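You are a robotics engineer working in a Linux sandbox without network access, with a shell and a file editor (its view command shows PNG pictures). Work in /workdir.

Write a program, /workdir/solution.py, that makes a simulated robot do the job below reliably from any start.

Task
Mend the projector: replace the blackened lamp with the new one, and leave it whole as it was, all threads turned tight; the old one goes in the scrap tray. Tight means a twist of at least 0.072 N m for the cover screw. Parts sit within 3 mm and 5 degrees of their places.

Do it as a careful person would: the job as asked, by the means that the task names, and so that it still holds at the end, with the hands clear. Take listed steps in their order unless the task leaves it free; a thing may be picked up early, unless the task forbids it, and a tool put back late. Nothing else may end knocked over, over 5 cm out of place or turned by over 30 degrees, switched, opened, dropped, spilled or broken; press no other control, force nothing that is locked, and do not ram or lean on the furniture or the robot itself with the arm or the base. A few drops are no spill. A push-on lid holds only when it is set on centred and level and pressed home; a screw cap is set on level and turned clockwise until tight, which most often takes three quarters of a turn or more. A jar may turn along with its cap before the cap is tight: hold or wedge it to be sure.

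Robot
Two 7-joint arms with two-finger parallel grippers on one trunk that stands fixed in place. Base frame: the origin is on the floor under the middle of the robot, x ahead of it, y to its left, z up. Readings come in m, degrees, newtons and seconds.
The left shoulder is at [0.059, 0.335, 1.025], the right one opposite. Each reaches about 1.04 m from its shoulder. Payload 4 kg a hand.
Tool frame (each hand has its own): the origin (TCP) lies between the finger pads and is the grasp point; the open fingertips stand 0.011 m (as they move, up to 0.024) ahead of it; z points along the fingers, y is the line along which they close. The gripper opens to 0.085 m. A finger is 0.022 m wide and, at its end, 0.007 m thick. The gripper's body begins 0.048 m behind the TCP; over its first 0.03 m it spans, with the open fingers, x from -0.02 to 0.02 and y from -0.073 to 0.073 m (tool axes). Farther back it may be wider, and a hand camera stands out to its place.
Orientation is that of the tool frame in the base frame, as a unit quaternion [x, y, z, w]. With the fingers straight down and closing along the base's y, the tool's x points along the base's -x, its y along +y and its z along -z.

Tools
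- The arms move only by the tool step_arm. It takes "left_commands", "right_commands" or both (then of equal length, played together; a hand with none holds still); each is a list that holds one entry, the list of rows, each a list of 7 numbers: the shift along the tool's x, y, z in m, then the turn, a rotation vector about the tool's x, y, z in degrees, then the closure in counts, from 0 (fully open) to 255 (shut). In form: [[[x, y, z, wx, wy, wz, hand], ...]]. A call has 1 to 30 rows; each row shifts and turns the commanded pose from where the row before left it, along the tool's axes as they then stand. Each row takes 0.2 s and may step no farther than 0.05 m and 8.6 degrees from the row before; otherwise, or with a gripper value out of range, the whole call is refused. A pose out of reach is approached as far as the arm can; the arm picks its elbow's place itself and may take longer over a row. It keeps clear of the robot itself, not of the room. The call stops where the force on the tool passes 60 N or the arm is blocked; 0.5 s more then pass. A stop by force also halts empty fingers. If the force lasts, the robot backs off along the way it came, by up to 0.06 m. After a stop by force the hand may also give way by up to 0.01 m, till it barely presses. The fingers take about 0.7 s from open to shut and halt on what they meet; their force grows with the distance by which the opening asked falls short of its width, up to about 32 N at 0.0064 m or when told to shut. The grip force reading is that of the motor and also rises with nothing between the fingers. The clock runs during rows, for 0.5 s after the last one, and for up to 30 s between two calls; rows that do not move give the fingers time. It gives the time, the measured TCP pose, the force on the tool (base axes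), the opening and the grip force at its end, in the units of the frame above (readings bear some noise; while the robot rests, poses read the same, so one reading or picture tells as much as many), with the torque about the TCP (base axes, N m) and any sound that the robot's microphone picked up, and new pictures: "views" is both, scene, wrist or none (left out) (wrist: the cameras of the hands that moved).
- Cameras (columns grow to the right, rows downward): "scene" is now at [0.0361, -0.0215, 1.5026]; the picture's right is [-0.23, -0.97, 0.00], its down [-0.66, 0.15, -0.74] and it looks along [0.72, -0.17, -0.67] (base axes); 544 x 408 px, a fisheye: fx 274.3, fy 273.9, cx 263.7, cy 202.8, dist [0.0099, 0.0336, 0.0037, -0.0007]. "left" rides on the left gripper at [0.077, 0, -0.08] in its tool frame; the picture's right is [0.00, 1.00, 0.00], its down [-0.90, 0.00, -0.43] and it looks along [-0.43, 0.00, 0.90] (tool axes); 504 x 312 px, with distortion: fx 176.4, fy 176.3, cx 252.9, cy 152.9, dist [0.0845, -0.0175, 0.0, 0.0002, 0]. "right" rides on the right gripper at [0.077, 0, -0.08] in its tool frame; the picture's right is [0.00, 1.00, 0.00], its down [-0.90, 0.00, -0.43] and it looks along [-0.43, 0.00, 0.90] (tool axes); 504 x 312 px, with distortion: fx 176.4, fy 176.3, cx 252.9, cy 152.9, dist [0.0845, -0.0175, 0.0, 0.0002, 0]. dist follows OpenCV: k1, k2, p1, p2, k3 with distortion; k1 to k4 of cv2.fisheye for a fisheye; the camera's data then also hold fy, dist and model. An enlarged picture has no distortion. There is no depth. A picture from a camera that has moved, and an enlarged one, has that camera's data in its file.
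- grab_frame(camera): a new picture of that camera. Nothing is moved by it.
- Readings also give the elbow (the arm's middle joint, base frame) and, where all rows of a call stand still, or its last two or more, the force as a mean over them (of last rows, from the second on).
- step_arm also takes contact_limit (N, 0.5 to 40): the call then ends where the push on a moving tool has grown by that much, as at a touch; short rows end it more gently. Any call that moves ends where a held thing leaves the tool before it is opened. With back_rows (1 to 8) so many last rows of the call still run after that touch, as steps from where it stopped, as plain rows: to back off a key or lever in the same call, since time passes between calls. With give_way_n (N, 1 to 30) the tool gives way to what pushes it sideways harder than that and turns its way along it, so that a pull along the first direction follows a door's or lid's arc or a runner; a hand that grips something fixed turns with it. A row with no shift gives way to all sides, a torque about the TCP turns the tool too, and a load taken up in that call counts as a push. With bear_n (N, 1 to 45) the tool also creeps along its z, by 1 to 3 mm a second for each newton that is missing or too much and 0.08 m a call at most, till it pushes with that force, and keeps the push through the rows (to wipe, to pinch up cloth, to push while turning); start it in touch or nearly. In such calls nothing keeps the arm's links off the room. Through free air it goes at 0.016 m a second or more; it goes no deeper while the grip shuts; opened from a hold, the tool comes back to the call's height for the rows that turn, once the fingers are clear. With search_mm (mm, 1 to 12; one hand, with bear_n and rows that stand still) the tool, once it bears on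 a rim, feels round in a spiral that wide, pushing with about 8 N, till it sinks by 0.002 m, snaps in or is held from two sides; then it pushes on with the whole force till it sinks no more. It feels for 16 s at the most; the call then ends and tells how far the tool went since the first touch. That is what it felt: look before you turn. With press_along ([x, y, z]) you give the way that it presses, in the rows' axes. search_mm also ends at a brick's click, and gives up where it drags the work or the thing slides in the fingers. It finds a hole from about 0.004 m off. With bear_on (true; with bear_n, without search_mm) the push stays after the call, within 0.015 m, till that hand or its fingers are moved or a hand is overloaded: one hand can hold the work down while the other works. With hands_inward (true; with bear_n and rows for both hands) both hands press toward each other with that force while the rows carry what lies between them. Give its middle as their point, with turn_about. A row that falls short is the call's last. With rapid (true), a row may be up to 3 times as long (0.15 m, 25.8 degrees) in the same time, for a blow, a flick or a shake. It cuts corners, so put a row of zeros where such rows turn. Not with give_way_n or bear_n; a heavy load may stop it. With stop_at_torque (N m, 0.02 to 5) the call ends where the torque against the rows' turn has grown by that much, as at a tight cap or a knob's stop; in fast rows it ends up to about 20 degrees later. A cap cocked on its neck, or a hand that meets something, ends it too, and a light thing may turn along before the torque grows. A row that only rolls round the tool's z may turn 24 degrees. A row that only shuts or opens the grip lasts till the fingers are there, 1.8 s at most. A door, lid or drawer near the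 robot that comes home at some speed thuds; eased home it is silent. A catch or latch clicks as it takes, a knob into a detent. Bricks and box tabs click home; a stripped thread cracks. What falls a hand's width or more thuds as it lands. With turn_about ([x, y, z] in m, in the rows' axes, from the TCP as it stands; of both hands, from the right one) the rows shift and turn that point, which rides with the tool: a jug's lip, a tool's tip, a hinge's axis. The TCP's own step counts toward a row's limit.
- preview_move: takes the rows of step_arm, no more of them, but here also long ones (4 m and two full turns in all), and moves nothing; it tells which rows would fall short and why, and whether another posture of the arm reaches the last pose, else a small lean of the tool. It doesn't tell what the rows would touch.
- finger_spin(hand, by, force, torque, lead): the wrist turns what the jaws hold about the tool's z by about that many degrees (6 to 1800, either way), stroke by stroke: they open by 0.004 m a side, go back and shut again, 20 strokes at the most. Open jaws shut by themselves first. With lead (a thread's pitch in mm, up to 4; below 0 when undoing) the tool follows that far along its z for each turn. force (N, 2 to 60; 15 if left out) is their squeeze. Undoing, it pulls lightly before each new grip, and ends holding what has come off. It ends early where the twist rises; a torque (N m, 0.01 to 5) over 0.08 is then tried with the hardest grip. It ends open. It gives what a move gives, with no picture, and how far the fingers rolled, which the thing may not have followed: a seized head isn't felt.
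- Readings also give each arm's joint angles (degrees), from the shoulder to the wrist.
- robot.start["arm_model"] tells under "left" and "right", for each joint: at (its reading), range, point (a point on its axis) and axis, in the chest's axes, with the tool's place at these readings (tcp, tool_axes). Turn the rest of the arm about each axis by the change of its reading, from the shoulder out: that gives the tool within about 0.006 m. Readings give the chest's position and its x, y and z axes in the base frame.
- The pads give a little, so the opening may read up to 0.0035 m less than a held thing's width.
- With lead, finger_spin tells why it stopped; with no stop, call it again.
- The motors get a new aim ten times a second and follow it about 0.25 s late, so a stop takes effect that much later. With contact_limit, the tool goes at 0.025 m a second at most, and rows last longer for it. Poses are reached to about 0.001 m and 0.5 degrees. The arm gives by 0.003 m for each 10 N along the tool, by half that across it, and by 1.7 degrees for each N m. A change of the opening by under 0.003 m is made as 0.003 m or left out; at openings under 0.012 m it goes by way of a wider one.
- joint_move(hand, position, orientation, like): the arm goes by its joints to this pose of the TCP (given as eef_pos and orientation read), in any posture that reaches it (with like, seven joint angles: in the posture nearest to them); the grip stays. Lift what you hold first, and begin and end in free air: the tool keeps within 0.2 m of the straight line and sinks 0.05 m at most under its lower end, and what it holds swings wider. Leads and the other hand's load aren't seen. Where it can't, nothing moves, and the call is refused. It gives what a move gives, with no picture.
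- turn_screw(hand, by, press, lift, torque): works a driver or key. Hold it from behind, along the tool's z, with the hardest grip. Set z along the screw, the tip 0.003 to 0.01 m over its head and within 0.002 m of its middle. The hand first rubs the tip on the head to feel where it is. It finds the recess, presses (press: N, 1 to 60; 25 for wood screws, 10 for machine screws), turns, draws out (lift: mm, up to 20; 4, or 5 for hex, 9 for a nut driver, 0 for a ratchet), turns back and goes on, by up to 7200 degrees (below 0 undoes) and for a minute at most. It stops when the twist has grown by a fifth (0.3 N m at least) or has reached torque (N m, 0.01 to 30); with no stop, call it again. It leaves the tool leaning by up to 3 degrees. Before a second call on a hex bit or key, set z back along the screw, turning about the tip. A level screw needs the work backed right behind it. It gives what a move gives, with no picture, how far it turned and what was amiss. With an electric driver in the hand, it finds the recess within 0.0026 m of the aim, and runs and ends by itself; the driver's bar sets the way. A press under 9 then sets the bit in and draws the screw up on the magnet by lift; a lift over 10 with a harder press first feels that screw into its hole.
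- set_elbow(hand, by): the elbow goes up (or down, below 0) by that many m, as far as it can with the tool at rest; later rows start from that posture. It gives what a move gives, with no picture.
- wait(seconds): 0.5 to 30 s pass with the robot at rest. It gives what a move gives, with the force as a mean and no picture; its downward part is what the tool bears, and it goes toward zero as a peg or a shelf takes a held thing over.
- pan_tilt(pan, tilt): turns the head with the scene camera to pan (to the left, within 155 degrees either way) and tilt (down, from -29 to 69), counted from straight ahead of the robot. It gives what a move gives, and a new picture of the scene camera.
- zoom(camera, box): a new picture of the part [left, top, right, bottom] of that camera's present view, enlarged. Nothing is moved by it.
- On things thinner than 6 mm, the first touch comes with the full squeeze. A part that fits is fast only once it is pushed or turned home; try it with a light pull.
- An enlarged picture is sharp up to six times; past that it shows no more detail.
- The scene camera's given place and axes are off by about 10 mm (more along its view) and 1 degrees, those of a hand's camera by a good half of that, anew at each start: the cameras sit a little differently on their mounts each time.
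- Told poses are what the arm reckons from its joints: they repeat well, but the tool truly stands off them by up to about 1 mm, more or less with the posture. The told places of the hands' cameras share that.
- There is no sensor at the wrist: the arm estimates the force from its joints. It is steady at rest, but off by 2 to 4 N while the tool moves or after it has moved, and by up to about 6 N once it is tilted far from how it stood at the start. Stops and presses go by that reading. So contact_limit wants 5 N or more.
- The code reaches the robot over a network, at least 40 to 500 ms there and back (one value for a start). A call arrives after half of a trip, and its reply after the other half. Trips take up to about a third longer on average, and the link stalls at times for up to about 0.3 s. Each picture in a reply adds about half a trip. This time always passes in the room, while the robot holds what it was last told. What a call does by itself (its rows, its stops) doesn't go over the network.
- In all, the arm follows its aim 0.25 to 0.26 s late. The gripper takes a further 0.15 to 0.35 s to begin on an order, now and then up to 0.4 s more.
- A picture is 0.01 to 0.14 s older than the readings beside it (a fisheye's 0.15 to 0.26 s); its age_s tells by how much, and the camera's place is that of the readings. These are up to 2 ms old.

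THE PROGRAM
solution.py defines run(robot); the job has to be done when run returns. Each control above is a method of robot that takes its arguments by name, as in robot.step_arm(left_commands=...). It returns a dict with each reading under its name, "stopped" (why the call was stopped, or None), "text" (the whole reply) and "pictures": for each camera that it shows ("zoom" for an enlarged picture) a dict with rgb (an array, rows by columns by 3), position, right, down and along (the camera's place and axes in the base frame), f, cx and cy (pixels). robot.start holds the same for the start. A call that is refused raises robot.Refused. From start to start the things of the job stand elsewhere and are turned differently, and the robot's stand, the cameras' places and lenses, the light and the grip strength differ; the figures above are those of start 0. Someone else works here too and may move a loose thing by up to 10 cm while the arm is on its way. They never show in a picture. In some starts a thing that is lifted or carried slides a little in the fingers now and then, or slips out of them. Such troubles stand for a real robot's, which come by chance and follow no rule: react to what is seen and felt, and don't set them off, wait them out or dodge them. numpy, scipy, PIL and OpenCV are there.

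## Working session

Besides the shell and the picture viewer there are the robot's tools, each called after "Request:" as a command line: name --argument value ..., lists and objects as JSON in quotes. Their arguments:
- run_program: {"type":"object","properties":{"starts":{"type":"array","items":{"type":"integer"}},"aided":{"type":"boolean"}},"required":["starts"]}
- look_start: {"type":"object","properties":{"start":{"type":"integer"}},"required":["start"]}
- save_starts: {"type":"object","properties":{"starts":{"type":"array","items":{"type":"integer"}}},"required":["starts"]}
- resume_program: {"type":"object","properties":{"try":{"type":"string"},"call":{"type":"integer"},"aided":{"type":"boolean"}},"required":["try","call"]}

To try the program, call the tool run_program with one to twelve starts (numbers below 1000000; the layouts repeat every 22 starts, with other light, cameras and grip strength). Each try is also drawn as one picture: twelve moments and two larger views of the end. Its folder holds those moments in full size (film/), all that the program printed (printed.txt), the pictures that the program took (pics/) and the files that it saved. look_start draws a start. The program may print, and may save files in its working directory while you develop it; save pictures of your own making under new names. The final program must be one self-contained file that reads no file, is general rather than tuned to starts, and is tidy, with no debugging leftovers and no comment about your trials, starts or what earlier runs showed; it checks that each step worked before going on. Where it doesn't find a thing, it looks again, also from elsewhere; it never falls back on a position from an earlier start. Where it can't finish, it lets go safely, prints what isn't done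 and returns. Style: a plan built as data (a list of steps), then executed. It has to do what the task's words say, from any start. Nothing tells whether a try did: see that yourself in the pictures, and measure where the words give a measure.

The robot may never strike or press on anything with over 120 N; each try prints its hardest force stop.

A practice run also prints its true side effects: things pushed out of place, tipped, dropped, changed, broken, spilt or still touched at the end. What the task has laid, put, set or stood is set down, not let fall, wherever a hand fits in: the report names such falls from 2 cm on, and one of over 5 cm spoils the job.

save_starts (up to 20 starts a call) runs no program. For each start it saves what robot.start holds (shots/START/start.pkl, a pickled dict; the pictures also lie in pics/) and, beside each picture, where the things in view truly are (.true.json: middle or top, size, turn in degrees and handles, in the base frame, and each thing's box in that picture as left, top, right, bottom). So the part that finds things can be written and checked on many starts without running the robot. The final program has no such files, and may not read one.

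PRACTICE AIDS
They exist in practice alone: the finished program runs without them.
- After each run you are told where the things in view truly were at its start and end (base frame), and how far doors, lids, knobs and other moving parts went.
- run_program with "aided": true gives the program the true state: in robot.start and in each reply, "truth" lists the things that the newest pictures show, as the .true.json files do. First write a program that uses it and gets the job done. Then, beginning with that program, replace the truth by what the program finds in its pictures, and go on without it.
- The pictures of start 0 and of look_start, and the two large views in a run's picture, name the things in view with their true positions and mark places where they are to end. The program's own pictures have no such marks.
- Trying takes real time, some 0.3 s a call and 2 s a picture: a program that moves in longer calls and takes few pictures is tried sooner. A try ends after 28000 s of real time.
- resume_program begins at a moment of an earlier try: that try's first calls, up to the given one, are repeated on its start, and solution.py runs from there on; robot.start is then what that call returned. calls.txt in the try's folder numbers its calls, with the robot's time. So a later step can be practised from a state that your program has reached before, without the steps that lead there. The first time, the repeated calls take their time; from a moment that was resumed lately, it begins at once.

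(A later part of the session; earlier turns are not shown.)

Request:
run_program --starts '[0,1,2,13]' --aided true

```text
start 0: the program ran to its end; ended at 22 s after 24 calls; force stops 0; side effects: none; picture: runs/029_start0/film.png
truly, at the start (base frame, m): projector middle [0.638, 0.055, 0.81], turned -82.0 degrees; lamp middle [0.787, -0.163, 0.776], turned 168.0 degrees; lamp cover middle [0.646, -0.004, 0.843], turned -82.0 degrees; cover screw middle [0.666, -0.038, 0.882], turned -82.0 degrees; cover screw middle [0.626, 0.03, 0.882], turned -82.0 degrees; scrap tray top [0.707, 0.282, 0.744], turned -72.0 degrees; scrap tray middle [0.707, 0.282, 0.752], turned -72.0 degrees; stubby screwdriver middle [0.673, -0.19, 0.764], turned -84.0 degrees; projector board middle [0.675, -0.25, 0.75], turned -84.0 degrees
truly, at the end (base frame, m): projector middle [0.638, 0.055, 0.81], turned -82.0 degrees; lamp middle [0.787, -0.163, 0.776], turned 168.0 degrees; lamp cover middle [0.646, -0.004, 0.843], turned -82.0 degrees; cover screw middle [0.666, -0.038, 0.882], turned -82.0 degrees; cover screw middle [0.626, 0.03, 0.882], turned -82.0 degrees; scrap tray top [0.707, 0.282, 0.744], turned -72.0 degrees; scrap tray middle [0.707, 0.282, 0.752], turned -72.0 degrees
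The projector is mended.

start 1: the program ran to its end; ended at 26 s after 22 calls; force stops 0; side effects: none; picture: runs/029_start1/film.png
truly, at the start (base frame, m): projector middle [0.535, 0.442, 0.81], turned -62.0 degrees; lamp middle [0.819, 0.433, 0.776], turned -78.0 degrees; lamp cover middle [0.562, 0.389, 0.843], turned -62.0 degrees; cover screw middle [0.532, 0.414, 0.882], turned -62.0 degrees; scrap tray top [0.437, 0.664, 0.744], turned -56.0 degrees; scrap tray middle [0.437, 0.664, 0.752], turned -56.0 degrees; stubby screwdriver middle [0.755, 0.325, 0.764], turned -50.0 degrees
truly, at the end (base frame, m): projector middle [0.535, 0.442, 0.81], turned -62.0 degrees; lamp middle [0.819, 0.433, 0.776], turned -78.0 degrees; lamp cover middle [0.562, 0.389, 0.843], turned -62.0 degrees; cover screw middle [0.592, 0.364, 0.882], turned -62.0 degrees; cover screw middle [0.532, 0.414, 0.882], turned -62.0 degrees; scrap tray top [0.437, 0.664, 0.744], turned -56.0 degrees
The projector is mended.

start 2: the program ran to its end; ended at 26 s after 25 calls; force stops 0; side effects: none; picture: runs/029_start2/film.png
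truly, at the start (base frame, m): projector middle [0.596, 0.149, 0.81], turned -76.0 degrees; lamp middle [0.843, -0.049, 0.752], turned -90.0 degrees; lamp cover middle [0.611, 0.091, 0.843], turned -76.0 degrees; cover screw middle [0.587, 0.123, 0.882], turned -76.0 degrees; scrap tray top [0.671, 0.38, 0.744], turned -122.0 degrees; scrap tray middle [0.671, 0.38, 0.752], turned -122.0 degrees
truly, at the end (base frame, m): projector middle [0.596, 0.149, 0.81], turned -76.0 degrees; lamp middle [0.843, -0.049, 0.752], turned -90.0 degrees; lamp cover middle [0.611, 0.091, 0.843], turned -76.0 degrees; cover screw middle [0.587, 0.123, 0.882], turned -76.0 degrees; scrap tray top [0.671, 0.38, 0.744], turned -122.0 degrees; scrap tray middle [0.671, 0.38, 0.752], turned -122.0 degrees
The projector is mended.

start 13: the program ran to its end; ended at 21 s after 21 calls; force stops 0; side effects: none; picture: runs/029_start13/film.png
truly, at the start (base frame, m): projector middle [0.701, 0.141, 0.81], turned -77.0 degrees; lamp middle [0.594, -0.044, 0.776], turned 70.0 degrees; lamp cover middle [0.714, 0.083, 0.843], turned -77.0 degrees; scrap tray top [0.724, 0.377, 0.744], turned -110.0 degrees; stubby screwdriver middle [0.655, -0.092, 0.764], turned -89.0 degrees; projector board middle [0.651, -0.152, 0.75], turned -89.0 degrees
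truly, at the end (base frame, m): projector middle [0.701, 0.141, 0.81], turned -77.0 degrees; lamp middle [0.594, -0.044, 0.776], turned 70.0 degrees; lamp cover middle [0.714, 0.083, 0.843], turned -77.0 degrees; scrap tray top [0.724, 0.377, 0.744], turned -110.0 degrees
The projector is mended.
```

```bash
cd /workdir && ls && ls runs | tail -8 && for d in runs/029_start*; do echo == $d; cat $d/log.txt; done
```

```text
__pycache__
big.py
build.sh
dev
last.sh
lay.py
lay2.py
mk.sh
mont.py
pics
runs
shots
solution.py
src
start0
028_start10
028_start13
028_start2
028_start20
029_start0
029_start1
029_start13
029_start2
== runs/029_start0
    0 c0 STEP set up the hand cameras real 0
    2 c4   mount left [ 1.7 -3.4  2.2] [-0.09  0.23  0.23] 0.99
    6 c8   mount right [-2.3  3.4  0.6] [-0.    0.65 -0.69] 0.98
    6 c8 STEP find the projector, the scrap tray, the screwdriver and the new lamp real 6
    9 c14   sightings projector 1.0s v001 [(0.77, [1.312, 0.049, 0.826]), (0.68, [0.633, 0.055, 0.821]), (0.6, [0.642, 0.056, 0.817])]
    9 c15   examine left projector v002 score 0.05 [1.2668 0.0606 0.8173] d 0.96 err [680.8 -23.3  10.1] yaw 150.9/-82.0 tilt 0.0/0
    9 c16   examine left projector v003 score 0.98 [ 0.6464 -0.004   0.8087] d 0.48 err [ 0.1 -0.1  1.5] yaw -82.0/-82.0 tilt 0.0/0
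    9 c16   sightings leaflet 0.4s v004 [(0.44, [0.633, 0.096, 0.879]), (0.41, [0.922, -0.14, 0.877]), (0.36, [0.631, 0.28, 0.877])]
    9 c17   examine left leaflet v005 score 0.42 [0.6344 0.0983 0.8818] d 0.39 
    9 c18   examine left leaflet v006 score 0.37 [ 0.8908 -0.1079  0.8778] d 0.66 
    9 c19   examine left leaflet v007 score 0.35 [0.6315 0.2768 0.8793] d 0.38 
    9 c19   sightings scrap tray 1.8s v008 [(0.99, [0.71, 0.282, 0.751])]
    9 c20   examine left scrap tray v009 score 0.99 [0.7115 0.2829 0.7366] d 0.54 err [ 4.5  0.9 -2.9] yaw -71.4/-72.0 tilt 0.0/0
    9 c20   sightings screwdriver 3.8s v010 [(0.94, [0.674, -0.194, 0.76]), (0.72, [1.105, 0.094, 0.762]), (0.58, [0.668, -0.149, 0.76])]
    9 c21   examine left screwdriver v011 score 0.62 [ 0.6713 -0.2219  0.7696] d 0.64 no truth
    9 c21   sightings new lamp 1.9s v012 [(0.72, [0.892, -0.062, 0.754]), (0.71, [0.537, -0.131, 0.774]), (0.67, [0.719, -0.192, 0.755])]
    9 c22   examine left new lamp v013 score 0.51 [ 0.9148 -0.0834  0.7526] d 0.73 err [107.5  99.6 -23.4] yaw 135.5/168.0 tilt 90.0/0
    9 c23   examine left new lamp v014 score 0.39 [ 0.5365 -0.1286  0.7456] d 0.54 err [-250.5   34.4   -1.9] yaw 0.0/168.0 tilt 0.0/0
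    9 c24   examine left new lamp v015 score 0.39 [ 0.7305 -0.1662  0.7557] d 0.65 err [-69.4 -28.6 -20.3] yaw -116.8/168.0 tilt 90.0/0
    9 c24 The projector is mended.
    9 c24 END real 26
== runs/029_start1
    0 c0 STEP set up the hand cameras real 0
   10 c5   mount left [-0.8 -5.7  7.1] [ 0.5  -0.06  0.05] 0.99
   14 c9   mount right [-6.1  0.  10.4] [ 0.51 -0.1  -0.74] 0.88
   14 c9 STEP find the projector, the scrap tray, the screwdriver and the new lamp real 10
   17 c15   sightings projector 2.0s v001 [(0.74, [0.533, 0.439, 0.817]), (0.51, [0.919, 0.492, 0.822]), (0.44, [0.87, 0.102, 0.827])]
   17 c16   examine left projector v002 score 0.99 [0.5623 0.3878 0.8077] d 0.42 err [-0.2 -1.5  0.5] yaw -62.5/-62.0 tilt 0.0/0
   17 c16   sightings leaflet 0.6s v003 [(0.97, [0.799, 0.728, 0.875]), (0.75, [0.804, 0.757, 0.87]), (0.3, [1.419, 0.729, 0.876])]
   17 c17   examine left leaflet v004 score 0.98 [0.797  0.7295 0.8757] d 0.73 
   17 c17   sightings scrap tray 1.2s v005 [(0.66, [0.862, 0.268, 0.753]), (0.59, [0.789, 0.359, 0.754]), (0.58, [0.464, 0.658, 0.756])]
   17 c18   examine left scrap tray v006 score 0.46 [0.8654 0.2731 0.7402] d 0.64 no truth
   17 c19   examine left scrap tray v007 score 0.46 [0.7875 0.3578 0.7445] d 0.59 no truth
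   17 c20   examine left scrap tray v008 score 0.46 [0.4651 0.6579 0.743 ] d 0.61 no truth
   17 c20   sightings screwdriver 2.6s v009 [(0.94, [0.755, 0.325, 0.761]), (0.78, [0.732, 0.356, 0.761]), (0.7, [0.725, 0.351, 0.761])]
   17 c21   examine left screwdriver v010 score 0.82 [0.7868 0.2914 0.7579] d 0.57 no truth
   17 c21   sightings new lamp 1.3s v011 [(0.69, [0.842, 0.442, 0.755]), (0.66, [0.834, 0.169, 0.754]), (0.63, [0.5, 0.337, 0.754])]
   17 c22   examine left new lamp v012 score 0.73 [0.8182 0.431  0.7539] d 0.63 err [ 24.9  10.2 -22.1] yaw 25.3/-78.0 tilt 90.0/0
   17 c22 The projector is mended.
   17 c22 END real 28
== runs/029_start13
    0 c0 STEP set up the hand cameras real 0
    2 c4   mount left [-8.1  2.4  7.7] [-0.09 -0.09  0.11] 0.99
    7 c8   mount right [-4.9  1.1  1.8] [-0.31 -0.12 -0.01] 0.98
    7 c8 STEP find the projector, the scrap tray, the screwdriver and the new lamp real 6
   10 c14   sightings projector 1.0s v001 [(0.8, [0.694, 0.141, 0.823]), (0.54, [0.748, 0.166, 0.826]), (0.45, [0.691, 0.193, 0.825])]
   10 c15   examine left projector v002 score 0.98 [0.7143 0.0837 0.8081] d 0.49 err [-0.2  0.6  0.9] yaw -76.8/-77.0 tilt 0.0/0
   10 c15   sightings leaflet 0.4s v003 [(0.99, [0.954, 0.171, 0.876]), (0.59, [1.066, 0.202, 0.853]), (0.44, [0.959, 0.305, 0.875])]
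   10 c16   examine left leaflet v004 score 0.99 [0.9529 0.171  0.8762] d 0.63 
   10 c16   sightings scrap tray 1.0s v005 [(0.99, [0.729, 0.38, 0.748]), (0.6, [0.699, 0.367, 0.753]), (0.55, [0.74, 0.35, 0.756])]
   10 c17   examine left scrap tray v006 score 0.97 [0.731  0.3815 0.7331] d 0.57 no truth
   10 c17   sightings screwdriver 3.9s v007 [(0.82, [0.657, -0.092, 0.761]), (0.59, [0.699, 0.317, 0.761]), (0.57, [0.741, 0.427, 0.761])]
   10 c18   examine left screwdriver v008 score 0.57 [ 0.6585 -0.1371  0.7575] d 0.58 no truth
   10 c19   examine left screwdriver v009 score 0.57 [0.6569 0.3227 0.7512] d 0.50 no truth
   10 c20   examine left screwdriver v010 score 0.48 [0.706  0.4578 0.7555] d 0.57 no truth
   10 c20   sightings new lamp 1.6s v011 [(0.86, [0.597, -0.046, 0.775]), (0.73, [0.525, -0.023, 0.774]), (0.7, [0.627, -0.256, 0.755])]
   10 c21   examine left new lamp v012 score 0.75 [ 0.5961 -0.0442  0.7477] d 0.51 err [ 2.1 -0.2  0.2] yaw 0.0/70.0 tilt 0.0/0
   10 c21 The projector is mended.
   10 c21 END real 24
== runs/029_start2
    0 c0 STEP set up the hand cameras real 0
    2 c4   mount left [ 4.7 -2.2 -0.7] [-0.41  0.12 -0.76] 0.98
   12 c9   mount right [-5.7  1.7  4.9] [0.06 0.13 0.66] 0.98
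   12 c9 STEP find the projector, the scrap tray, the screwdriver and the new lamp real 8
   15 c15   sightings projector 1.2s v001 [(0.75, [0.594, 0.15, 0.815]), (0.57, [0.537, 0.141, 0.823]), (0.47, [0.632, 0.221, 0.833])]
   15 c16   examine left projector v002 score 0.98 [0.611  0.0918 0.8072] d 0.43 err [ 0.7  0.5 -0. ] yaw -76.1/-76.0 tilt 0.0/0
   15 c16   sightings leaflet 0.8s v003 [(0.48, [0.852, 0.143, 0.874]), (0.29, [1.047, 0.234, 0.867]), (0.24, [0.889, 0.236, 0.87])]
   15 c17   examine left leaflet v004 score 0.54 [0.8407 0.1437 0.8764] d 0.55 
   15 c18   examine left leaflet v005 score 0.25 [1.0328 0.2335 0.8684] d 0.72 
   15 c18   sightings scrap tray 1.2s v006 [(0.99, [0.679, 0.385, 0.744]), (0.47, [0.713, -0.207, 0.755]), (0.36, [0.71, -0.085, 0.75])]
   15 c19   examine left scrap tray v007 score 0.87 [0.6775 0.3845 0.7328] d 0.55 err [ 6.5  4.5 -6.7] yaw 57.6/-122.0 tilt 0.0/0
   15 c19   sightings screwdriver 2.9s v008 [(0.88, [0.656, -0.109, 0.759]), (0.63, [0.645, -0.105, 0.76]), (0.63, [0.66, -0.069, 0.758])]
   15 c20   examine left screwdriver v009 score 0.59 [ 0.658  -0.1532  0.7564] d 0.60 no truth
   15 c21   examine left screwdriver v010 score 0.39 [ 0.6204 -0.1427  0.7622] d 0.58 no truth
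   15 c22   examine left screwdriver v011 score 0.42 [ 0.6654 -0.0268  0.7465] d 0.55 no truth
   15 c22   sightings new lamp 1.3s v012 [(0.71, [0.686, -0.27, 0.753]), (0.67, [0.526, -0.038, 0.772]), (0.66, [0.646, -0.044, 0.753])]
   15 c23   examine left new lamp v013 score 0.26 [ 0.6953 -0.2853  0.753 ] d 0.71 err [-155.7 -208.9    1. ] yaw 106.3/-90.0 tilt 90.0/90
   15 c24   examine left new lamp v014 score 0.43 [ 0.5254 -0.0375  0.7442] d 0.50 err [-317.6   11.5   20.7] yaw 0.0/-90.0 tilt 0.0/90
   15 c25   examine left new lamp v015 score 0.48 [ 0.675  -0.0421  0.7557] d 0.56 err [-196.5    6.4    3.7] yaw -179.1/-90.0 tilt 90.0/90
   15 c25 The projector is mended.
   15 c25 END real 27
```

```bash
cd /workdir && wc -l src/* dev/hooks.py && cat src/00_head.py src/10_parts.py
```

```text
  109 src/00_head.py
  136 src/10_parts.py
  192 src/20_vision.py
  208 src/30_arm.py
  325 src/40_bench.py
  230 src/50_job.py
   34 src/60_plan.py
  100 dev/hooks.py
 1334 total
"""Replace the projector's blackened lamp with the new one.

Everything is found with the two hand cameras, by matching the outlines of the known parts.  The stubby
screwdriver breaks the cover screws loose and gives them their last, tight turn; the fingers spin them out and in.
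While they are loose, the screws ride in the holes of the cover.

Lengths are in metres and angles in degrees.  A pose is a 4 x 4 matrix, in the base frame unless said otherwise.
"""
from collections import namedtuple
from functools import lru_cache
from itertools import product

import cv2
import numpy as np
from scipy.linalg import block_diag
from scipy.ndimage import map_coordinates
from scipy.spatial import ConvexHull
from scipy.spatial.transform import Rotation


class Trouble(Exception):
    """A step did not work."""


# ---------------------------------------------------------------------------------------------------- geometry

X, Y, Z = np.eye(3)
MM = 0.001


def frame(position=(0, 0, 0), axes=np.eye(3)):
    pose = np.eye(4)
    pose[:3, :3], pose[:3, 3] = axes, position
    return pose


def turn(vector):
    """The pose that turns by a rotation vector."""
    return frame(axes=Rotation.from_rotvec(vector, degrees=True).as_matrix())


def turn_of(pose):
    return Rotation.from_matrix(pose[:3, :3]).as_rotvec(degrees=True)


def turned_about(pose, point, vector):
    return frame(point) @ turn(vector) @ frame(-np.asarray(point)) @ pose


def shifted(pose, by):
    return frame(by) @ pose


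def inverse(pose):
    return np.linalg.inv(pose)


def apply(pose, points):
    return np.asarray(points) @ pose[:3, :3].T + pose[:3, 3]


def unit(vector):
    return vector / (np.linalg.norm(vector, axis=-1, keepdims=True) + 1e-12)


def distance(a, b):
    return float(np.linalg.norm(np.subtract(a, b)))


def angle_between(a, b):
    return np.degrees(np.arccos(np.clip(np.sum(unit(a) * unit(b), axis=-1), -1, 1)))


def swing_between(a, b):
    """The least rotation vector that takes direction a to direction b."""
    return unit(np.cross(a, b)) * angle_between(a, b)


def bearing(vector):
    return np.degrees(np.arctan2(vector[1], vector[0]))


def wrapped(angle, period=360):
    return (angle + period / 2) % period - period / 2


def pointing(heading, tilt=0, roll=0):
    """A hand that points down, leans by tilt towards heading and is rolled; unrolled, its camera trails."""
    return frame(axes=Rotation.from_euler("ZYZ", [heading, 180 - tilt, roll], degrees=True).as_matrix())




def gap_between(a, b):
    """How far apart two boxes are at least; each is given by its eight corners."""
    sides_a, sides_b = unit(a[[1, 2, 4]] - a[0]), unit(b[[1, 2, 4]] - b[0])
    axes = np.vstack([sides_a, sides_b, unit(np.cross(sides_a[:, None], sides_b).reshape(9, 3))])
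    a, b = a @ axes.T, b @ axes.T
    return np.maximum(a.min(axis=0) - b.max(axis=0), b.min(axis=0) - a.max(axis=0)).max()


def freedom(shifts, turns, axes=np.eye(3)):
    """How far a pose may be off: in millimetres along each axis, and in degrees about it."""
    return block_diag(axes * shifts * MM, axes * np.radians(turns))


def is_near(pose, other, within, degrees):
    error = inverse(pose) @ other
    return np.linalg.norm(error[:3, 3]) < within and np.linalg.norm(turn_of(error)) < degrees


# ---------------------------------------------------------------------------------------------------- the parts

# A tint is a mix of red, green and blue that is higher on a shape than round it.
DARK, LIGHT = (-.33, -.33, -.33), (.33, .33, .33)
RED, AMBER, BLUE, STEEL = (.8, -1, 0), (.4, 0, -.9), (-1, -.4, 1.2), (1.3, 0, -1)
ANY, HIDES = None, ()  # any edge will do; the shape only hides others


class Shape:
    """A convex body or patch, or a single edge with the tint on its right.  Its points are given in millimetres."""

    def __init__(self, points, tint):
        self.points, self.tint = MM * np.array(points, float), tint
        self.box = np.array(list(product(*zip(self.points.min(axis=0), self.points.max(axis=0)))))
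        self.solid = np.linalg.matrix_rank(self.points - self.points[0], 1e-6) == 3
        if self.solid:
            self.faces = np.unique(ConvexHull(self.points).equations.round(7), axis=0) + [0, 0, 0, 0.1 * MM]

    def hides(self, eye, points):
        if not self.solid:
            return np.zeros(len(points), bool)
        start, end = self.faces @ np.append(eye, 1), points @ self.faces[:, :3].T + self.faces[:, 3]
        crossing = start / (start - end + 1e-15)
        enters = np.where(start > 0, np.where(end < 0, crossing, 1), 0).max(axis=1)
        return enters < np.where((start <= 0) & (end > 0), crossing, 1).min(axis=1)


def lathe(profile, tint, at=(0, 0), squareness=2):
    """A body round the z axis, from (height, radius) pairs."""
    angles = np.linspace(0, 2 * np.pi, 32, endpoint=False)
    ring = np.stack([np.cos(angles), np.sin(angles)], axis=1)
    ring = ring / np.linalg.norm(ring, squareness, axis=1, keepdims=True)
    return Shape([(*(at + radius * way), height) for height, radius in profile for way in ring], tint)


def block(xs, ys, zs, tint=HIDES):
    return Shape(list(product(xs, ys, zs)), tint)


def finger_edges(*edges):
    return [Shape(ends, DARK) for a, b in edges for ends in ([a, b], np.multiply([b, a], [1, -1, 1]))]


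def middle_of(shapes):
    corners = np.vstack([shape.box for shape in shapes])
    return (corners.min(axis=0) + corners.max(axis=0)) / 2


# The open fingers as their own camera sees them, in the tool frame.
FINGER_RIMS = finger_edges(
    [(9.56, -49.3, 9.38), (9.56, -43.7, 9.38)], [(6, -42.5, 11), (-5, -42.5, 11)],
    [(-10.91, -42.5, 3), (-10.91, -42.5, -24)], [(-10.91, -43.5, -26.25), (-10.91, -46, -26.25)],
    [(7, -55.77, -22), (7, -55.77, -11)], [(7, -68.44, -33.77), (7, -62.34, -31.56)])
FINGER_SEAMS = finger_edges(
    [(10.91, -43.95, -23), (10.91, -43.95, 4)], [(10.91, -48.9, -26.36), (10.91, -45.1, -26.36)],
    [(10.91, -49.05, -8), (10.91, -49.05, -24)])

# The projector and all that sits in it share one frame: on the deck, under the middle of the lamp; the lens is to -x.
DECK_HEIGHT, COVER_SKIRT, COVER_TOP, HEAD_HEIGHT = 0.0672, 0.0047, 0.0763, 0.0035
POSTS = [(36.5, 15), (-36.5, -15)]
GATE = block((-73, -66), (-52, 52), (-5, 73))
PROJECTOR = [
    block((-136, 58), (-58, 58), (-57, -5), BLUE), block((-132, -73), (-30, 30), (-5, 59), BLUE), GATE,
    block((-179, -132), (-19, 19), (15, 53), DARK), lathe([(0, 15.1), (12.9, 15.1)], HIDES),
    *[lathe([(0, 4.5), (72, 4.5)], HIDES, at) for at in POSTS]]
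DECK = [
    block((-45.4, 45.4), (-23, 23), [0], STEEL), lathe([(12.9, 15.1)], ANY), lathe([(12.9, 8.4)], DARK),
    *[lathe([(72, 4.5)], ANY, at) for at in POSTS], *[shape for shape in PROJECTOR if shape.tint is HIDES]]
COVER = [
    block((-49.9, 49.9), (-27, 27), (-4.7, 76.3), ANY),
    *[block((x - 1.48, x + 1.48), (-16.9, 16.9), [76.3], DARK) for x in 7.755 * np.arange(-2.5, 3)],
    *[block((-33.6, 33.6), [y], (z - 1.6, z + 1.6), DARK) for y in (-27, 27) for z in 42.2 + 8 * np.arange(-2, 3)]]
SHIELD = [lathe([(0, 19.5), (17, 19.5)], DARK), lathe([(17, 19.5), (46, 19.5)], HIDES),
          lathe([(46, 19.5), (65.2, 19.5), (66, 18.8)], DARK)]
LAMP_BASE = lathe([(0, 6.2), (0.8, 7.75), (16.1, 7.75)], AMBER)
BULB = [(16.1, 9.7), (19, 12.35), (50.2, 12.35), (55.5, 9.2), (57, 3)]
TRAY = [Shape([(sx * x, sy * y, z) for x, y in ((70, 45), (65, 50)) for sx, sy, z in product((-1, 1), (-1, 1), (0, 25))],
              RED)]
LEAFLET = [block((-150, 150), (-210, 210), (-5, 0), LIGHT)]

# The screwdriver, from its tip along z, and the four lands between the slots in a screw's head.
DRIVER = [
    lathe([(0, 1), (1.5, 2.2), (3.4, 2.9), (15.4, 2.9)], DARK), lathe([(15.4, 2.8), (42.5, 2.8)], HIDES),
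    lathe([(42.5, 7), (43.8, 12.3), (45.5, 13.7), (54, 12.6)], RED, squareness=2.4),
    lathe([(54, 12.6), (63.3, 16.7), (77.9, 17.4), (88.9, 16.3)], DARK, squareness=2.4),
    lathe([(88.9, 16.3), (90, 14.6), (92.9, 8.8), (95.4, 1)], RED, squareness=2.4)]
CROSS = [Shape([(sx * x, sy * y, 0) for x, y in ((.65, .65), (2.75, .65), (2.4, 1.5), (2, 2), (1.5, 2.4), (.65, 2.75))],
               ANY) for sx, sy in product((-1, 1), (-1, 1))]

# How a thing can rest: its pose over the table, and the turns about the vertical that make it look different.
Stance = namedtuple("Stance", "pose turns")
# How it is gripped: its width, the height on its axis where the pads go, the fingertips' least distance from what
# it rests on, the directions of the hand's camera from its axis, and the hand's leans, best first.
Hold = namedtuple("Hold", "width height floor_gap headings leans")


def resting(height, turns, pitch=0):
    return Stance(frame(height * Z) @ turn(pitch * Y), turns)


class Part:
    def __init__(self, name, shapes, stances, hold=None):
        self.name, self.shapes, self.stances, self.hold = name, shapes, stances, hold
        self.middle = middle_of(shapes)
        self.radius = max(np.linalg.norm(shape.points - self.middle, axis=1).max() for shape in shapes)
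        self.pose = None  # while it is not known, or the part is in a hand

    @property
    def centre(self):
        return apply(self.pose, self.middle)

    def poses_at(self, spot):
        """The ways in which it can rest on a spot of the table, the least turned first."""
        yaw = 0 if self.pose is None else yaw_of(self.pose)
        return [frame(spot) @ turn((yaw + extra) * Z) @ shifted(pose, -apply(pose, self.middle) * [1, 1, 0])
                for pose, turns in self.stances for extra in turns]

    def is_round(self, pose):
        return is_upright(pose) and len(self.stances[0].turns) == 1

    def slack(self, pose):
        """How far a match may shift and turn it while it rests."""
        return freedom((10, 10, 4), (0, 0, 0 if self.is_round(pose) else 5))

    def boxes(self, pose):
        return [apply(pose, shape.box) for shape in self.shapes if shape.solid]


def yaw_of(pose):
    return bearing(pose[:3, 1]) - 90


def is_upright(pose):
    return pose[2, 2] > 0.95
```

```bash
cd /workdir && cat src/20_vision.py src/30_arm.py
```

```text
# ---------------------------------------------------------------------------------------------------- vision

Match = namedtuple("Match", "pose score")
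FAINT_EDGE = 0.012  # a slope of brightness, per pixel, that grain alone can give


class View:
    """An undistorted picture, with the poses of its camera and of the hand that took it."""

    def __init__(self, picture, hand, mount):
        self.hand, self.camera = hand, hand @ mount
        self.eye, self.axes = self.camera[:3, 3], self.camera[:3, :3]
        self.f, self.centre = picture["f"], complex(picture["cx"], picture["cy"])
        self.rgb = picture["rgb"].astype(np.float32) / max(picture["rgb"].mean(), 1)
        self.slopes, self.in_the_way = {}, []

    def project(self, points):
        """Pixels as complex numbers: column + 1j * row."""
        local = (np.asarray(points) - self.eye) @ self.axes
        return self.f * (local[..., 0] + 1j * local[..., 1]) / np.maximum(local[..., 2], MM) + self.centre

    def ray(self, pixel):
        offset = (pixel - self.centre) / self.f
        return unit(self.axes @ [offset.real, offset.imag, 1])

    def shows(self, pixels, margin=0):
        rows, columns = self.rgb.shape[:2]
        return ((pixels.real >= margin) & (pixels.real <= columns - 1 - margin)
                & (pixels.imag >= margin) & (pixels.imag <= rows - 1 - margin))

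    def sees(self, points, more_in_the_way=()):
        seen = np.ones(len(points), bool)
        for shapes, pose in [*self.in_the_way, *more_in_the_way]:
            back = inverse(pose)
            eye, local = apply(back, self.eye), apply(back, points)
            for shape in shapes:
                seen &= ~shape.hides(eye, local)
        return seen

    def scale(self, point):
        """Pixels per metre at that point."""
        return self.f / max((point - self.eye) @ self.axes[:, 2], MM)

    def slope(self, tint, blur):
        """The way and steepness in which a tint falls off; for tint None, any change, with its angle doubled."""
        if (tint, blur) not in self.slopes:
            image = cv2.GaussianBlur(self.rgb if tint is None else self.rgb @ np.float32(tint), (0, 0), blur)
            fall = -(cv2.Sobel(image, -1, 1, 0) + 1j * cv2.Sobel(image, -1, 0, 1)) / 8
            if tint is None:
                square = (fall ** 2).mean(axis=2)
                fall = square / np.sqrt(np.abs(square) + 1e-12)
            self.slopes[tint, blur] = fall.astype(np.complex64)
        return self.slopes[tint, blur]

    def edges(self, tint, blur):
        """The slope, with all clear edges made equally steep."""
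        if (tint, -blur) not in self.slopes:
            fall = self.slope(tint, blur)
            self.slopes[tint, -blur] = fall / np.hypot(np.abs(fall), np.float32(FAINT_EDGE / blur))
        return self.slopes[tint, -blur]


def best(matches):
    return max(matches, key=lambda match: match.score, default=Match(None, -1))


def ranked(matches):
    return sorted(matches, key=lambda match: -match.score)


def pick_up_pixels(image, pixels):
    return map_coordinates(image, [pixels.imag, pixels.real], order=1)


def outline(view, shapes, pose, spacing):
    """For each tint: points along the visible outline of its shapes, with their pixels and outward normals."""
    tints, points, normals = [], [], []
    for shape in shapes:
        if shape.tint is HIDES:
            continue
        corners = view.project(apply(pose, shape.points))
        hull = cv2.convexHull(np.float32([corners.real, corners.imag]).T.copy(), returnPoints=False)[:, 0]
        loop = np.array([0, 1]) if len(corners) == 2 else np.append(hull, hull[0])
        run = np.append(0, np.cumsum(np.abs(np.diff(corners[loop]))))
        count = int(np.clip(run[-1] / spacing, 3, 80))
        at = np.interp((np.arange(count) + 0.5) * run[-1] / count, run, np.arange(len(loop)))
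        side = np.minimum(at.astype(int), len(loop) - 2)
        a, b, share = loop[side], loop[side + 1], (at - side)[:, None]
        tints += [shape.tint] * count
        points.append(apply(pose, shape.points[a] * (1 - share) + shape.points[b] * share))
        normals.append(-1j * np.exp(1j * np.angle(corners[b] - corners[a])))
    points, normals = np.vstack(points), np.concatenate(normals)
    seen = view.sees(points, [(shapes, pose)])
    groups = {tint: seen & [tint == other for other in tints] for tint in dict.fromkeys(tints)}
    return [(tint, points[group], view.project(points[group]), normals[group])
            for tint, group in groups.items() if group.any()]


def agreement(slope, normals, tint):
    return (slope * np.conj(normals if tint else normals ** 2)).real


def score(view, shapes, pose):
    """How well the picture's edges run along the outline: 0 by chance, 1 at best."""
    votes = [agreement(pick_up_pixels(view.edges(tint, 1.2), pixels), normals, tint)[view.shows(pixels, 2)]
             for tint, _, pixels, normals in outline(view, shapes, pose, 3)]
    votes = np.concatenate(votes + [[]])
    return float(votes.sum() / max(len(votes), 25))


def slide(view, shapes, pose, reach, blur, normal=Z):
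    """The best match that is found by shifting the pose up to reach, in a plane with that normal."""
    middle = apply(pose, middle_of(shapes))
    span = int(reach * view.scale(middle)) + 2
    rows, columns = view.rgb.shape[:2]
    votes, count = np.zeros((2 * span + 1, 2 * span + 1), np.float32), 0
    for tint, _, pixels, normals in outline(view, shapes, pose, 2.5 * blur):
        edges = view.edges(tint, blur)
        count += len(pixels)
        for pixel, weight in zip(np.round(pixels), np.conj(normals if tint else normals ** 2).astype(np.complex64)):
            top, left = int(pixel.imag) - span, int(pixel.real) - span
            r0, r1, c0, c1 = max(top, 0), min(top + 2 * span + 1, rows), max(left, 0), min(left + 2 * span + 1, columns)
            if r0 < r1 and c0 < c1:
                votes[r0 - top:r1 - top, c0 - left:c1 - left] += (edges[r0:r1, c0:c1] * weight).real
    row, column = np.unravel_index(votes.argmax(), votes.shape)
    ray = view.ray(view.project(middle) + complex(column - span, row - span))
    moved = view.eye + ray * ((middle - view.eye) @ normal) / (ray @ normal)
    return Match(shifted(pose, moved - middle), float(votes.max()) / max(count, 1))


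def fit(views, shapes, pose, slack, reaches=(6, 4, 3, 2, 1.5), pivot=None):
    """Draw the outline onto the nearest edges, looking for them less far in each round."""
    moved = np.zeros(6)
    for reach in reaches:
        about = apply(pose, middle_of(shapes)) if pivot is None else pivot
        steps = np.arange(-reach - 0.5, reach + 0.6, 0.5)
        levers, gaps = [np.zeros((0, 6))], [np.zeros(0)]
        for view in views:
            for tint, points, pixels, normals in outline(view, shapes, pose, 4):
                line = pixels[:, None] + steps * normals[:, None]
                steep = agreement(pick_up_pixels(view.slope(tint, 1.2), line), normals[:, None], tint)
                peak = steep[:, 1:-1].argmax(axis=1) + 1
                before, best, after = (steep[np.arange(len(peak)), peak + k] for k in (-1, 0, 1))
                gap = steps[peak] + 0.25 * (before - after) / np.minimum(before - 2 * best + after, -1e-9)
                good = (best > FAINT_EDGE) & (best >= np.maximum(before, after)) & view.shows(pixels, reach + 2)
                offset = (pixels - view.centre) / view.f
                push = np.stack([normals.real, normals.imag, -(offset * np.conj(normals)).real], axis=1) @ view.axes.T
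                push *= (view.f / np.maximum((points - view.eye) @ view.axes[:, 2], MM))[:, None]
                levers.append(np.hstack([push, np.cross(points - about, push)])[good] @ slack)
                gaps.append(gap[good])
        levers, gaps, step = np.vstack(levers), np.concatenate(gaps), np.zeros(6)
        for _ in range(5):
            weights = 1 / (1 + (3 * (gaps - levers @ step) / reach) ** 2)
            step = np.linalg.solve((levers.T * weights) @ levers + np.eye(6), (levers.T * weights) @ gaps - moved)
        moved += step
        shift, spin = np.split(slack @ step, 2)
        pose = shifted(turned_about(pose, about, np.degrees(spin)), shift)
    return Match(pose, float(np.mean([score(view, shapes, pose) for view in views])))


def locate(view, shapes, guesses, reach, slack):
    """The best match within reach of one of the guesses; slack gives a pose's freedom."""
    blur = float(np.clip(round(1.5 * MM * view.scale(guesses[0][:3, 3])), 1, 3))
    rough = ranked(slide(view, shapes, guess, reach, blur) for guess in guesses)
    return best(fit([view], shapes, match.pose, slack(match.pose)) for match in rough[:3])


def spots_round(centre, radius, spacing):
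    ticks = spacing * np.arange(-int(radius / spacing), int(radius / spacing) + 1)
    return centre + np.dstack([*np.meshgrid(ticks, ticks), np.zeros((len(ticks),) * 2)])


def sightings(views, part, centre, radius):
    """Rough matches for a part that rests within radius of a spot, best first.  The last view is the widest."""
    spacing, found = max(part.radius, 0.07), []
    for spot in spots_round(centre, radius + spacing / 2, spacing).reshape(-1, 3):
        poses = part.poses_at(spot)
        middle = apply(poses[0], part.middle)
        margins = [(part.radius + spacing / 2) * view.scale(middle) for view in views[:-1]] + [0]
        view = next((v for v, margin in zip(views, margins) if v.shows(v.project(middle), margin)), None)
        if view and distance(spot, centre) < radius + spacing / 2 and view.sees(middle[None])[0]:
            blur = float(np.clip(round(0.06 * part.radius * view.scale(middle)), 1, 3))
            hidden, view.in_the_way = view.in_the_way, []
            found += [(view, match) for match in ranked(slide(view, part.shapes, pose, 0.6 * spacing, blur)
                                                        for pose in poses)[:2]]
            view.in_the_way = hidden
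    found.sort(key=lambda pair: -pair[1].score)
    distinct = []
    for match in ranked(fit([view], part.shapes, m.pose, part.slack(m.pose), (8, 6, 4, 3, 2)) for view, m in found[:12]):
        if all(distance(match.pose[:3, 3], other.pose[:3, 3]) > 0.012 for other in distinct):
            distinct.append(match)
    return distinct


# ---------------------------------------------------------------------------------------------------- the arms

UPPER_ARM, FOREARM, WRIST_TO_TCP, LONGEST_REACH = 0.4207, 0.3144, 0.3095, 0.727
CAMERA_MOUNT = frame((0.077, 0, -0.08)) @ turn(-25.5 * Y) @ turn(90 * Z)
FULL_OPENING, OPENING_PER_COUNT = 0.0853, 0.0003345
HAND = [block((-20, 20), (-73, 73), (-110, -48)), block((-48, 48), (-48, 48), (-310, -78)),
        block((48, 97), (-20, 20), (-170, -62))]


def fingertips_ahead(opening):
    """How far the fingertips stand ahead of the TCP: they swing forward as they close."""
    return np.sqrt(0.05715 ** 2 - (opening / 2 - 0.0062) ** 2) - 0.0331


@lru_cache
def fingers(opening):
    inner, tip = opening / 2 / MM, fingertips_ahead(opening) / MM
    return [shape for side in (-1, 1) for shape in (
        block((-11, 11), (side * inner, side * (inner + 9)), (tip - 22, tip)),
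        block((-13, 13), (side * inner, side * (inner + 24)), (-48, tip - 22)))]


def roll_between(start, goal):
    swung = turn(swing_between(start[:3, 2], goal[:3, 2])) @ start
    return turn_of(inverse(swung) @ goal)[2]


def line(start, goal, step, full_turns=0):
    """Poses along the straight way to the goal; the hand rolls the shortest way, and so many full turns more."""
    swing, roll = swing_between(start[:3, 2], goal[:3, 2]), roll_between(start, goal) + 360 * full_turns
    way = goal[:3, 3] - start[:3, 3]
    count = 1 + int(max(np.linalg.norm(way) / step, np.hypot(np.linalg.norm(swing), roll) / 8))
    return [shifted(turned_about(start, start[:3, 3], share * swing), share * way) @ turn(share * roll * Z)
            for share in np.arange(1, count + 1) / count]


def arc(start, point, angle, step):
    """Poses along a turn about the vertical through a point."""
    count = 1 + int(abs(angle) / step)
    return [turned_about(start, point, angle * share * Z) for share in np.arange(1, count + 1) / count]


class Arm:
    def __init__(self, robot, name, side):
        self.robot, self.name, self.side = robot, name, side
        self.shoulder = np.array([0.059, 0.335 * side, 1.025])
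        self.lens, self.mount = robot.start["pictures"][name], CAMERA_MOUNT
        self.closure = 0
        self.held = self.grip = None  # the part in the fingers, and its pose in the tool frame
        self.read(robot.start)

    def read(self, reply):
        axes = Rotation.from_quat(reply[self.name + "_orientation"]).as_matrix()
        self.pose = frame(reply[self.name + "_eef_pos"], axes)
        self.opening = reply[self.name + "_gripper_width"]
        self.twist = -self.side * reply[self.name + "_joint angles"][6]

    # What it can reach.

    def bearing_to(self, point):
        return bearing(point - self.shoulder)

    def posture(self, pose):
        """With the elbow up: the wrist's distance from the shoulder, its bend and its twist."""
        span = pose[:3, 3] - WRIST_TO_TCP * pose[:3, 2] - self.shoulder
        reach = np.linalg.norm(span)
        along = (FOREARM ** 2 - UPPER_ARM ** 2 + reach ** 2) / (2 * reach)
        up = unit(Z - span * span[2] / reach ** 2)
        forearm = along * span / reach - np.sqrt(max(FOREARM ** 2 - along ** 2, 0)) * up
        hinge = np.cross(forearm, pose[:3, 2]) @ pose[:3, :3]
        return reach, angle_between(forearm, pose[:3, 2]), np.degrees(np.arctan2(hinge[0], -hinge[1]))

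    def strain(self, pose):
        """How near the pose is to the arm's limits: 0 is at ease, and infinity is beyond them."""
        reach, bend, twist = self.posture(pose)
        shares = [(reach - 0.67) / (LONGEST_REACH - 0.67), (0.4 - reach) / 0.1, (bend - 100) / 12, (40 - bend) / 25,
                  (abs(twist) - 110) / 50]
        return np.inf if max(shares) > 1 else float(np.sum(np.maximum(shares, 0) ** 2))

    def drawn_in(self, pose):
        """The pose, brought towards the shoulder as far as is needed to reach it."""
        inward = unit((self.shoulder - pose[:3, 3]) * [1, 1, 0])
        for _ in range(100):
            if self.posture(pose)[0] < LONGEST_REACH:
                break
            pose = shifted(pose, 3 * MM * inward)
        return pose

    def can_follow(self, poses):
        reply = self.robot.preview_move(**{self.name + "_commands": [self.rows(poses)]})
        return "short" not in reply["text"]

    # Moving.

    def rows(self, poses):
        rows, last = [], self.pose
        for pose in poses:
            change = inverse(last) @ pose
            shift, spin = change[:3, 3].round(4), turn_of(change).round(1)
            rows.append([*shift.tolist(), *spin.tolist(), self.closure])
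            last = last @ frame(shift) @ turn(spin)
        return rows

    def rolls(self, angle):
        return [[0, 0, 0, 0, 0, np.sign(angle) * 22.5, self.closure]] * round(abs(angle) / 22.5)

    def still(self):
        return [[0] * 6 + [self.closure]]

    def play(self, rows, **options):
        """Run the rows, and tell whether the arm was stopped on the way."""
        for first in range(0, len(rows), 30):
            reply = self.robot.step_arm(**{self.name + "_commands": [rows[first:first + 30]]}, **options)
            self.read(reply)
            if self.held and self.opening < self.held.hold.width - 0.008:
                lost, self.held = self.held, None
                raise Trouble(f"the {lost.name} slipped out of the fingers")
            if reply["stopped"]:
                return True
        return False

    def is_at(self, goal, within, degrees):
        return is_near(self.pose, goal, within, degrees)

    def move(self, goal, full_turns=0):
        self.play(self.rows(line(self.pose, goal, 0.035, full_turns)) + self.still())
        if not self.is_at(goal, 0.006, 2):
            self.play(self.rows(line(self.pose, goal, 0.02)) + self.still())
        if not self.is_at(goal, 0.02, 6):
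            raise Trouble(f"the {self.name} arm did not get where it should")

    def settle(self, goal):
        """Take out what is left of the error at the end of a move."""
        for _ in range(4):
            if self.is_at(goal, 0.4 * MM, 0.3):
                return
            self.play(self.rows(line(self.pose, goal, 0.01)) + self.still(), contact_limit=12)

    def feel_to(self, goal, step=0.005, limit=10):
        """Go slowly towards the goal, and tell whether something was touched."""
        return self.play(self.rows(line(self.pose, goal, step)), contact_limit=limit)

    def touch_down(self, depth, limit=6):
        return self.feel_to(shifted(self.pose, -depth * Z), MM, limit)

    def pressing(self, force):
        """The options that keep a downward push on the tool through a call."""
        return {"bear_n": force, "press_along": (-Z @ self.pose[:3, :3]).tolist()}

    def travel(self, goal, height):
        """Go up to the height, across and down, turning the wrist the way round that its stops allow."""
        def above(pose):
            return self.drawn_in(shifted(pose, max(height - pose[2, 3], 0) * Z))

        def full_turns():
            return round((self.twist - self.posture(above(goal))[2] - roll_between(self.pose, goal)) / 360)

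        if full_turns() or not self.is_at(goal, 0.03, 20):
            if self.pose[2, 3] < height - 0.01:
                self.move(above(self.pose))
            self.move(above(goal), full_turns())
        if not self.is_at(goal, 0.003, 1):
            self.move(goal)

    def open_to(self, opening):
        closure = int(np.clip((FULL_OPENING - opening) / OPENING_PER_COUNT, 0, 255))
        if closure != self.closure:
            self.closure = closure
            self.play(self.still())

    # Seeing.

    def picture(self, left=0, top=0, width=504):
        box = [round(left), round(top), round(left + width), min(round(top + width * 312 / 504), 312)]
        picture = self.robot.zoom(camera=self.name, box=box)["pictures"]["zoom"]
        told = Rotation.from_matrix(np.stack([picture["right"], picture["down"], picture["along"]], axis=1))
        view = View(picture, frame(self.pose[:3, 3], told.as_matrix() @ CAMERA_MOUNT[:3, :3].T), self.mount)
        view.in_the_way = [(fingers(round(self.opening, 3)), view.hand)]
        return view

    def look(self, point, radius):
        """An enlarged picture of what lies within radius of the point."""
        x, y, depth = apply(inverse(self.pose @ self.mount), point)
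        depth = max(depth, 0.02)
        offset, (k1, k2) = complex(x, y) / depth, self.lens["dist"][:2]
        square = min(abs(offset), 1.5) ** 2
        pixel = complex(self.lens["cx"], self.lens["cy"]) + self.lens["f"] * offset * (1 + k1 * square + k2 * square ** 2)
        height = np.clip(2.2 * self.lens["f"] * radius / depth, 52, 312)
        width = height * 504 / 312
        return self.picture(np.clip(pixel.real - width / 2, 0, 504 - width),
                            np.clip(pixel.imag - height / 2, 0, 312 - height), width)

    def calibrate(self):
        """Find how the camera really sits on the hand, from where it sees the open fingers."""
        self.open_to(FULL_OPENING)
        whole, *close = self.picture(), self.picture(20, 150, 252), self.picture(232, 150, 252)
        for view in [whole, *close]:
            view.in_the_way = []
        hand, along, slack = whole.hand, whole.axes[:, 2], freedom((4, 4, 4), (0.5, 0.5, 0.5))
        match = best(slide(whole, FINGER_RIMS, shifted(hand, depth * along), 0.014, 2, along)
                     for depth in np.linspace(-0.016, 0.016, 9))
        match = fit([whole], FINGER_RIMS, match.pose, slack, (8, 5, 3), whole.eye)
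        match = fit(close, FINGER_RIMS + FINGER_SEAMS, match.pose, slack, pivot=whole.eye)
        if match.score < 0.7:
            raise Trouble(f"the {self.name} camera does not show its fingers clearly")
        self.mount = inverse(match.pose) @ whole.camera
```

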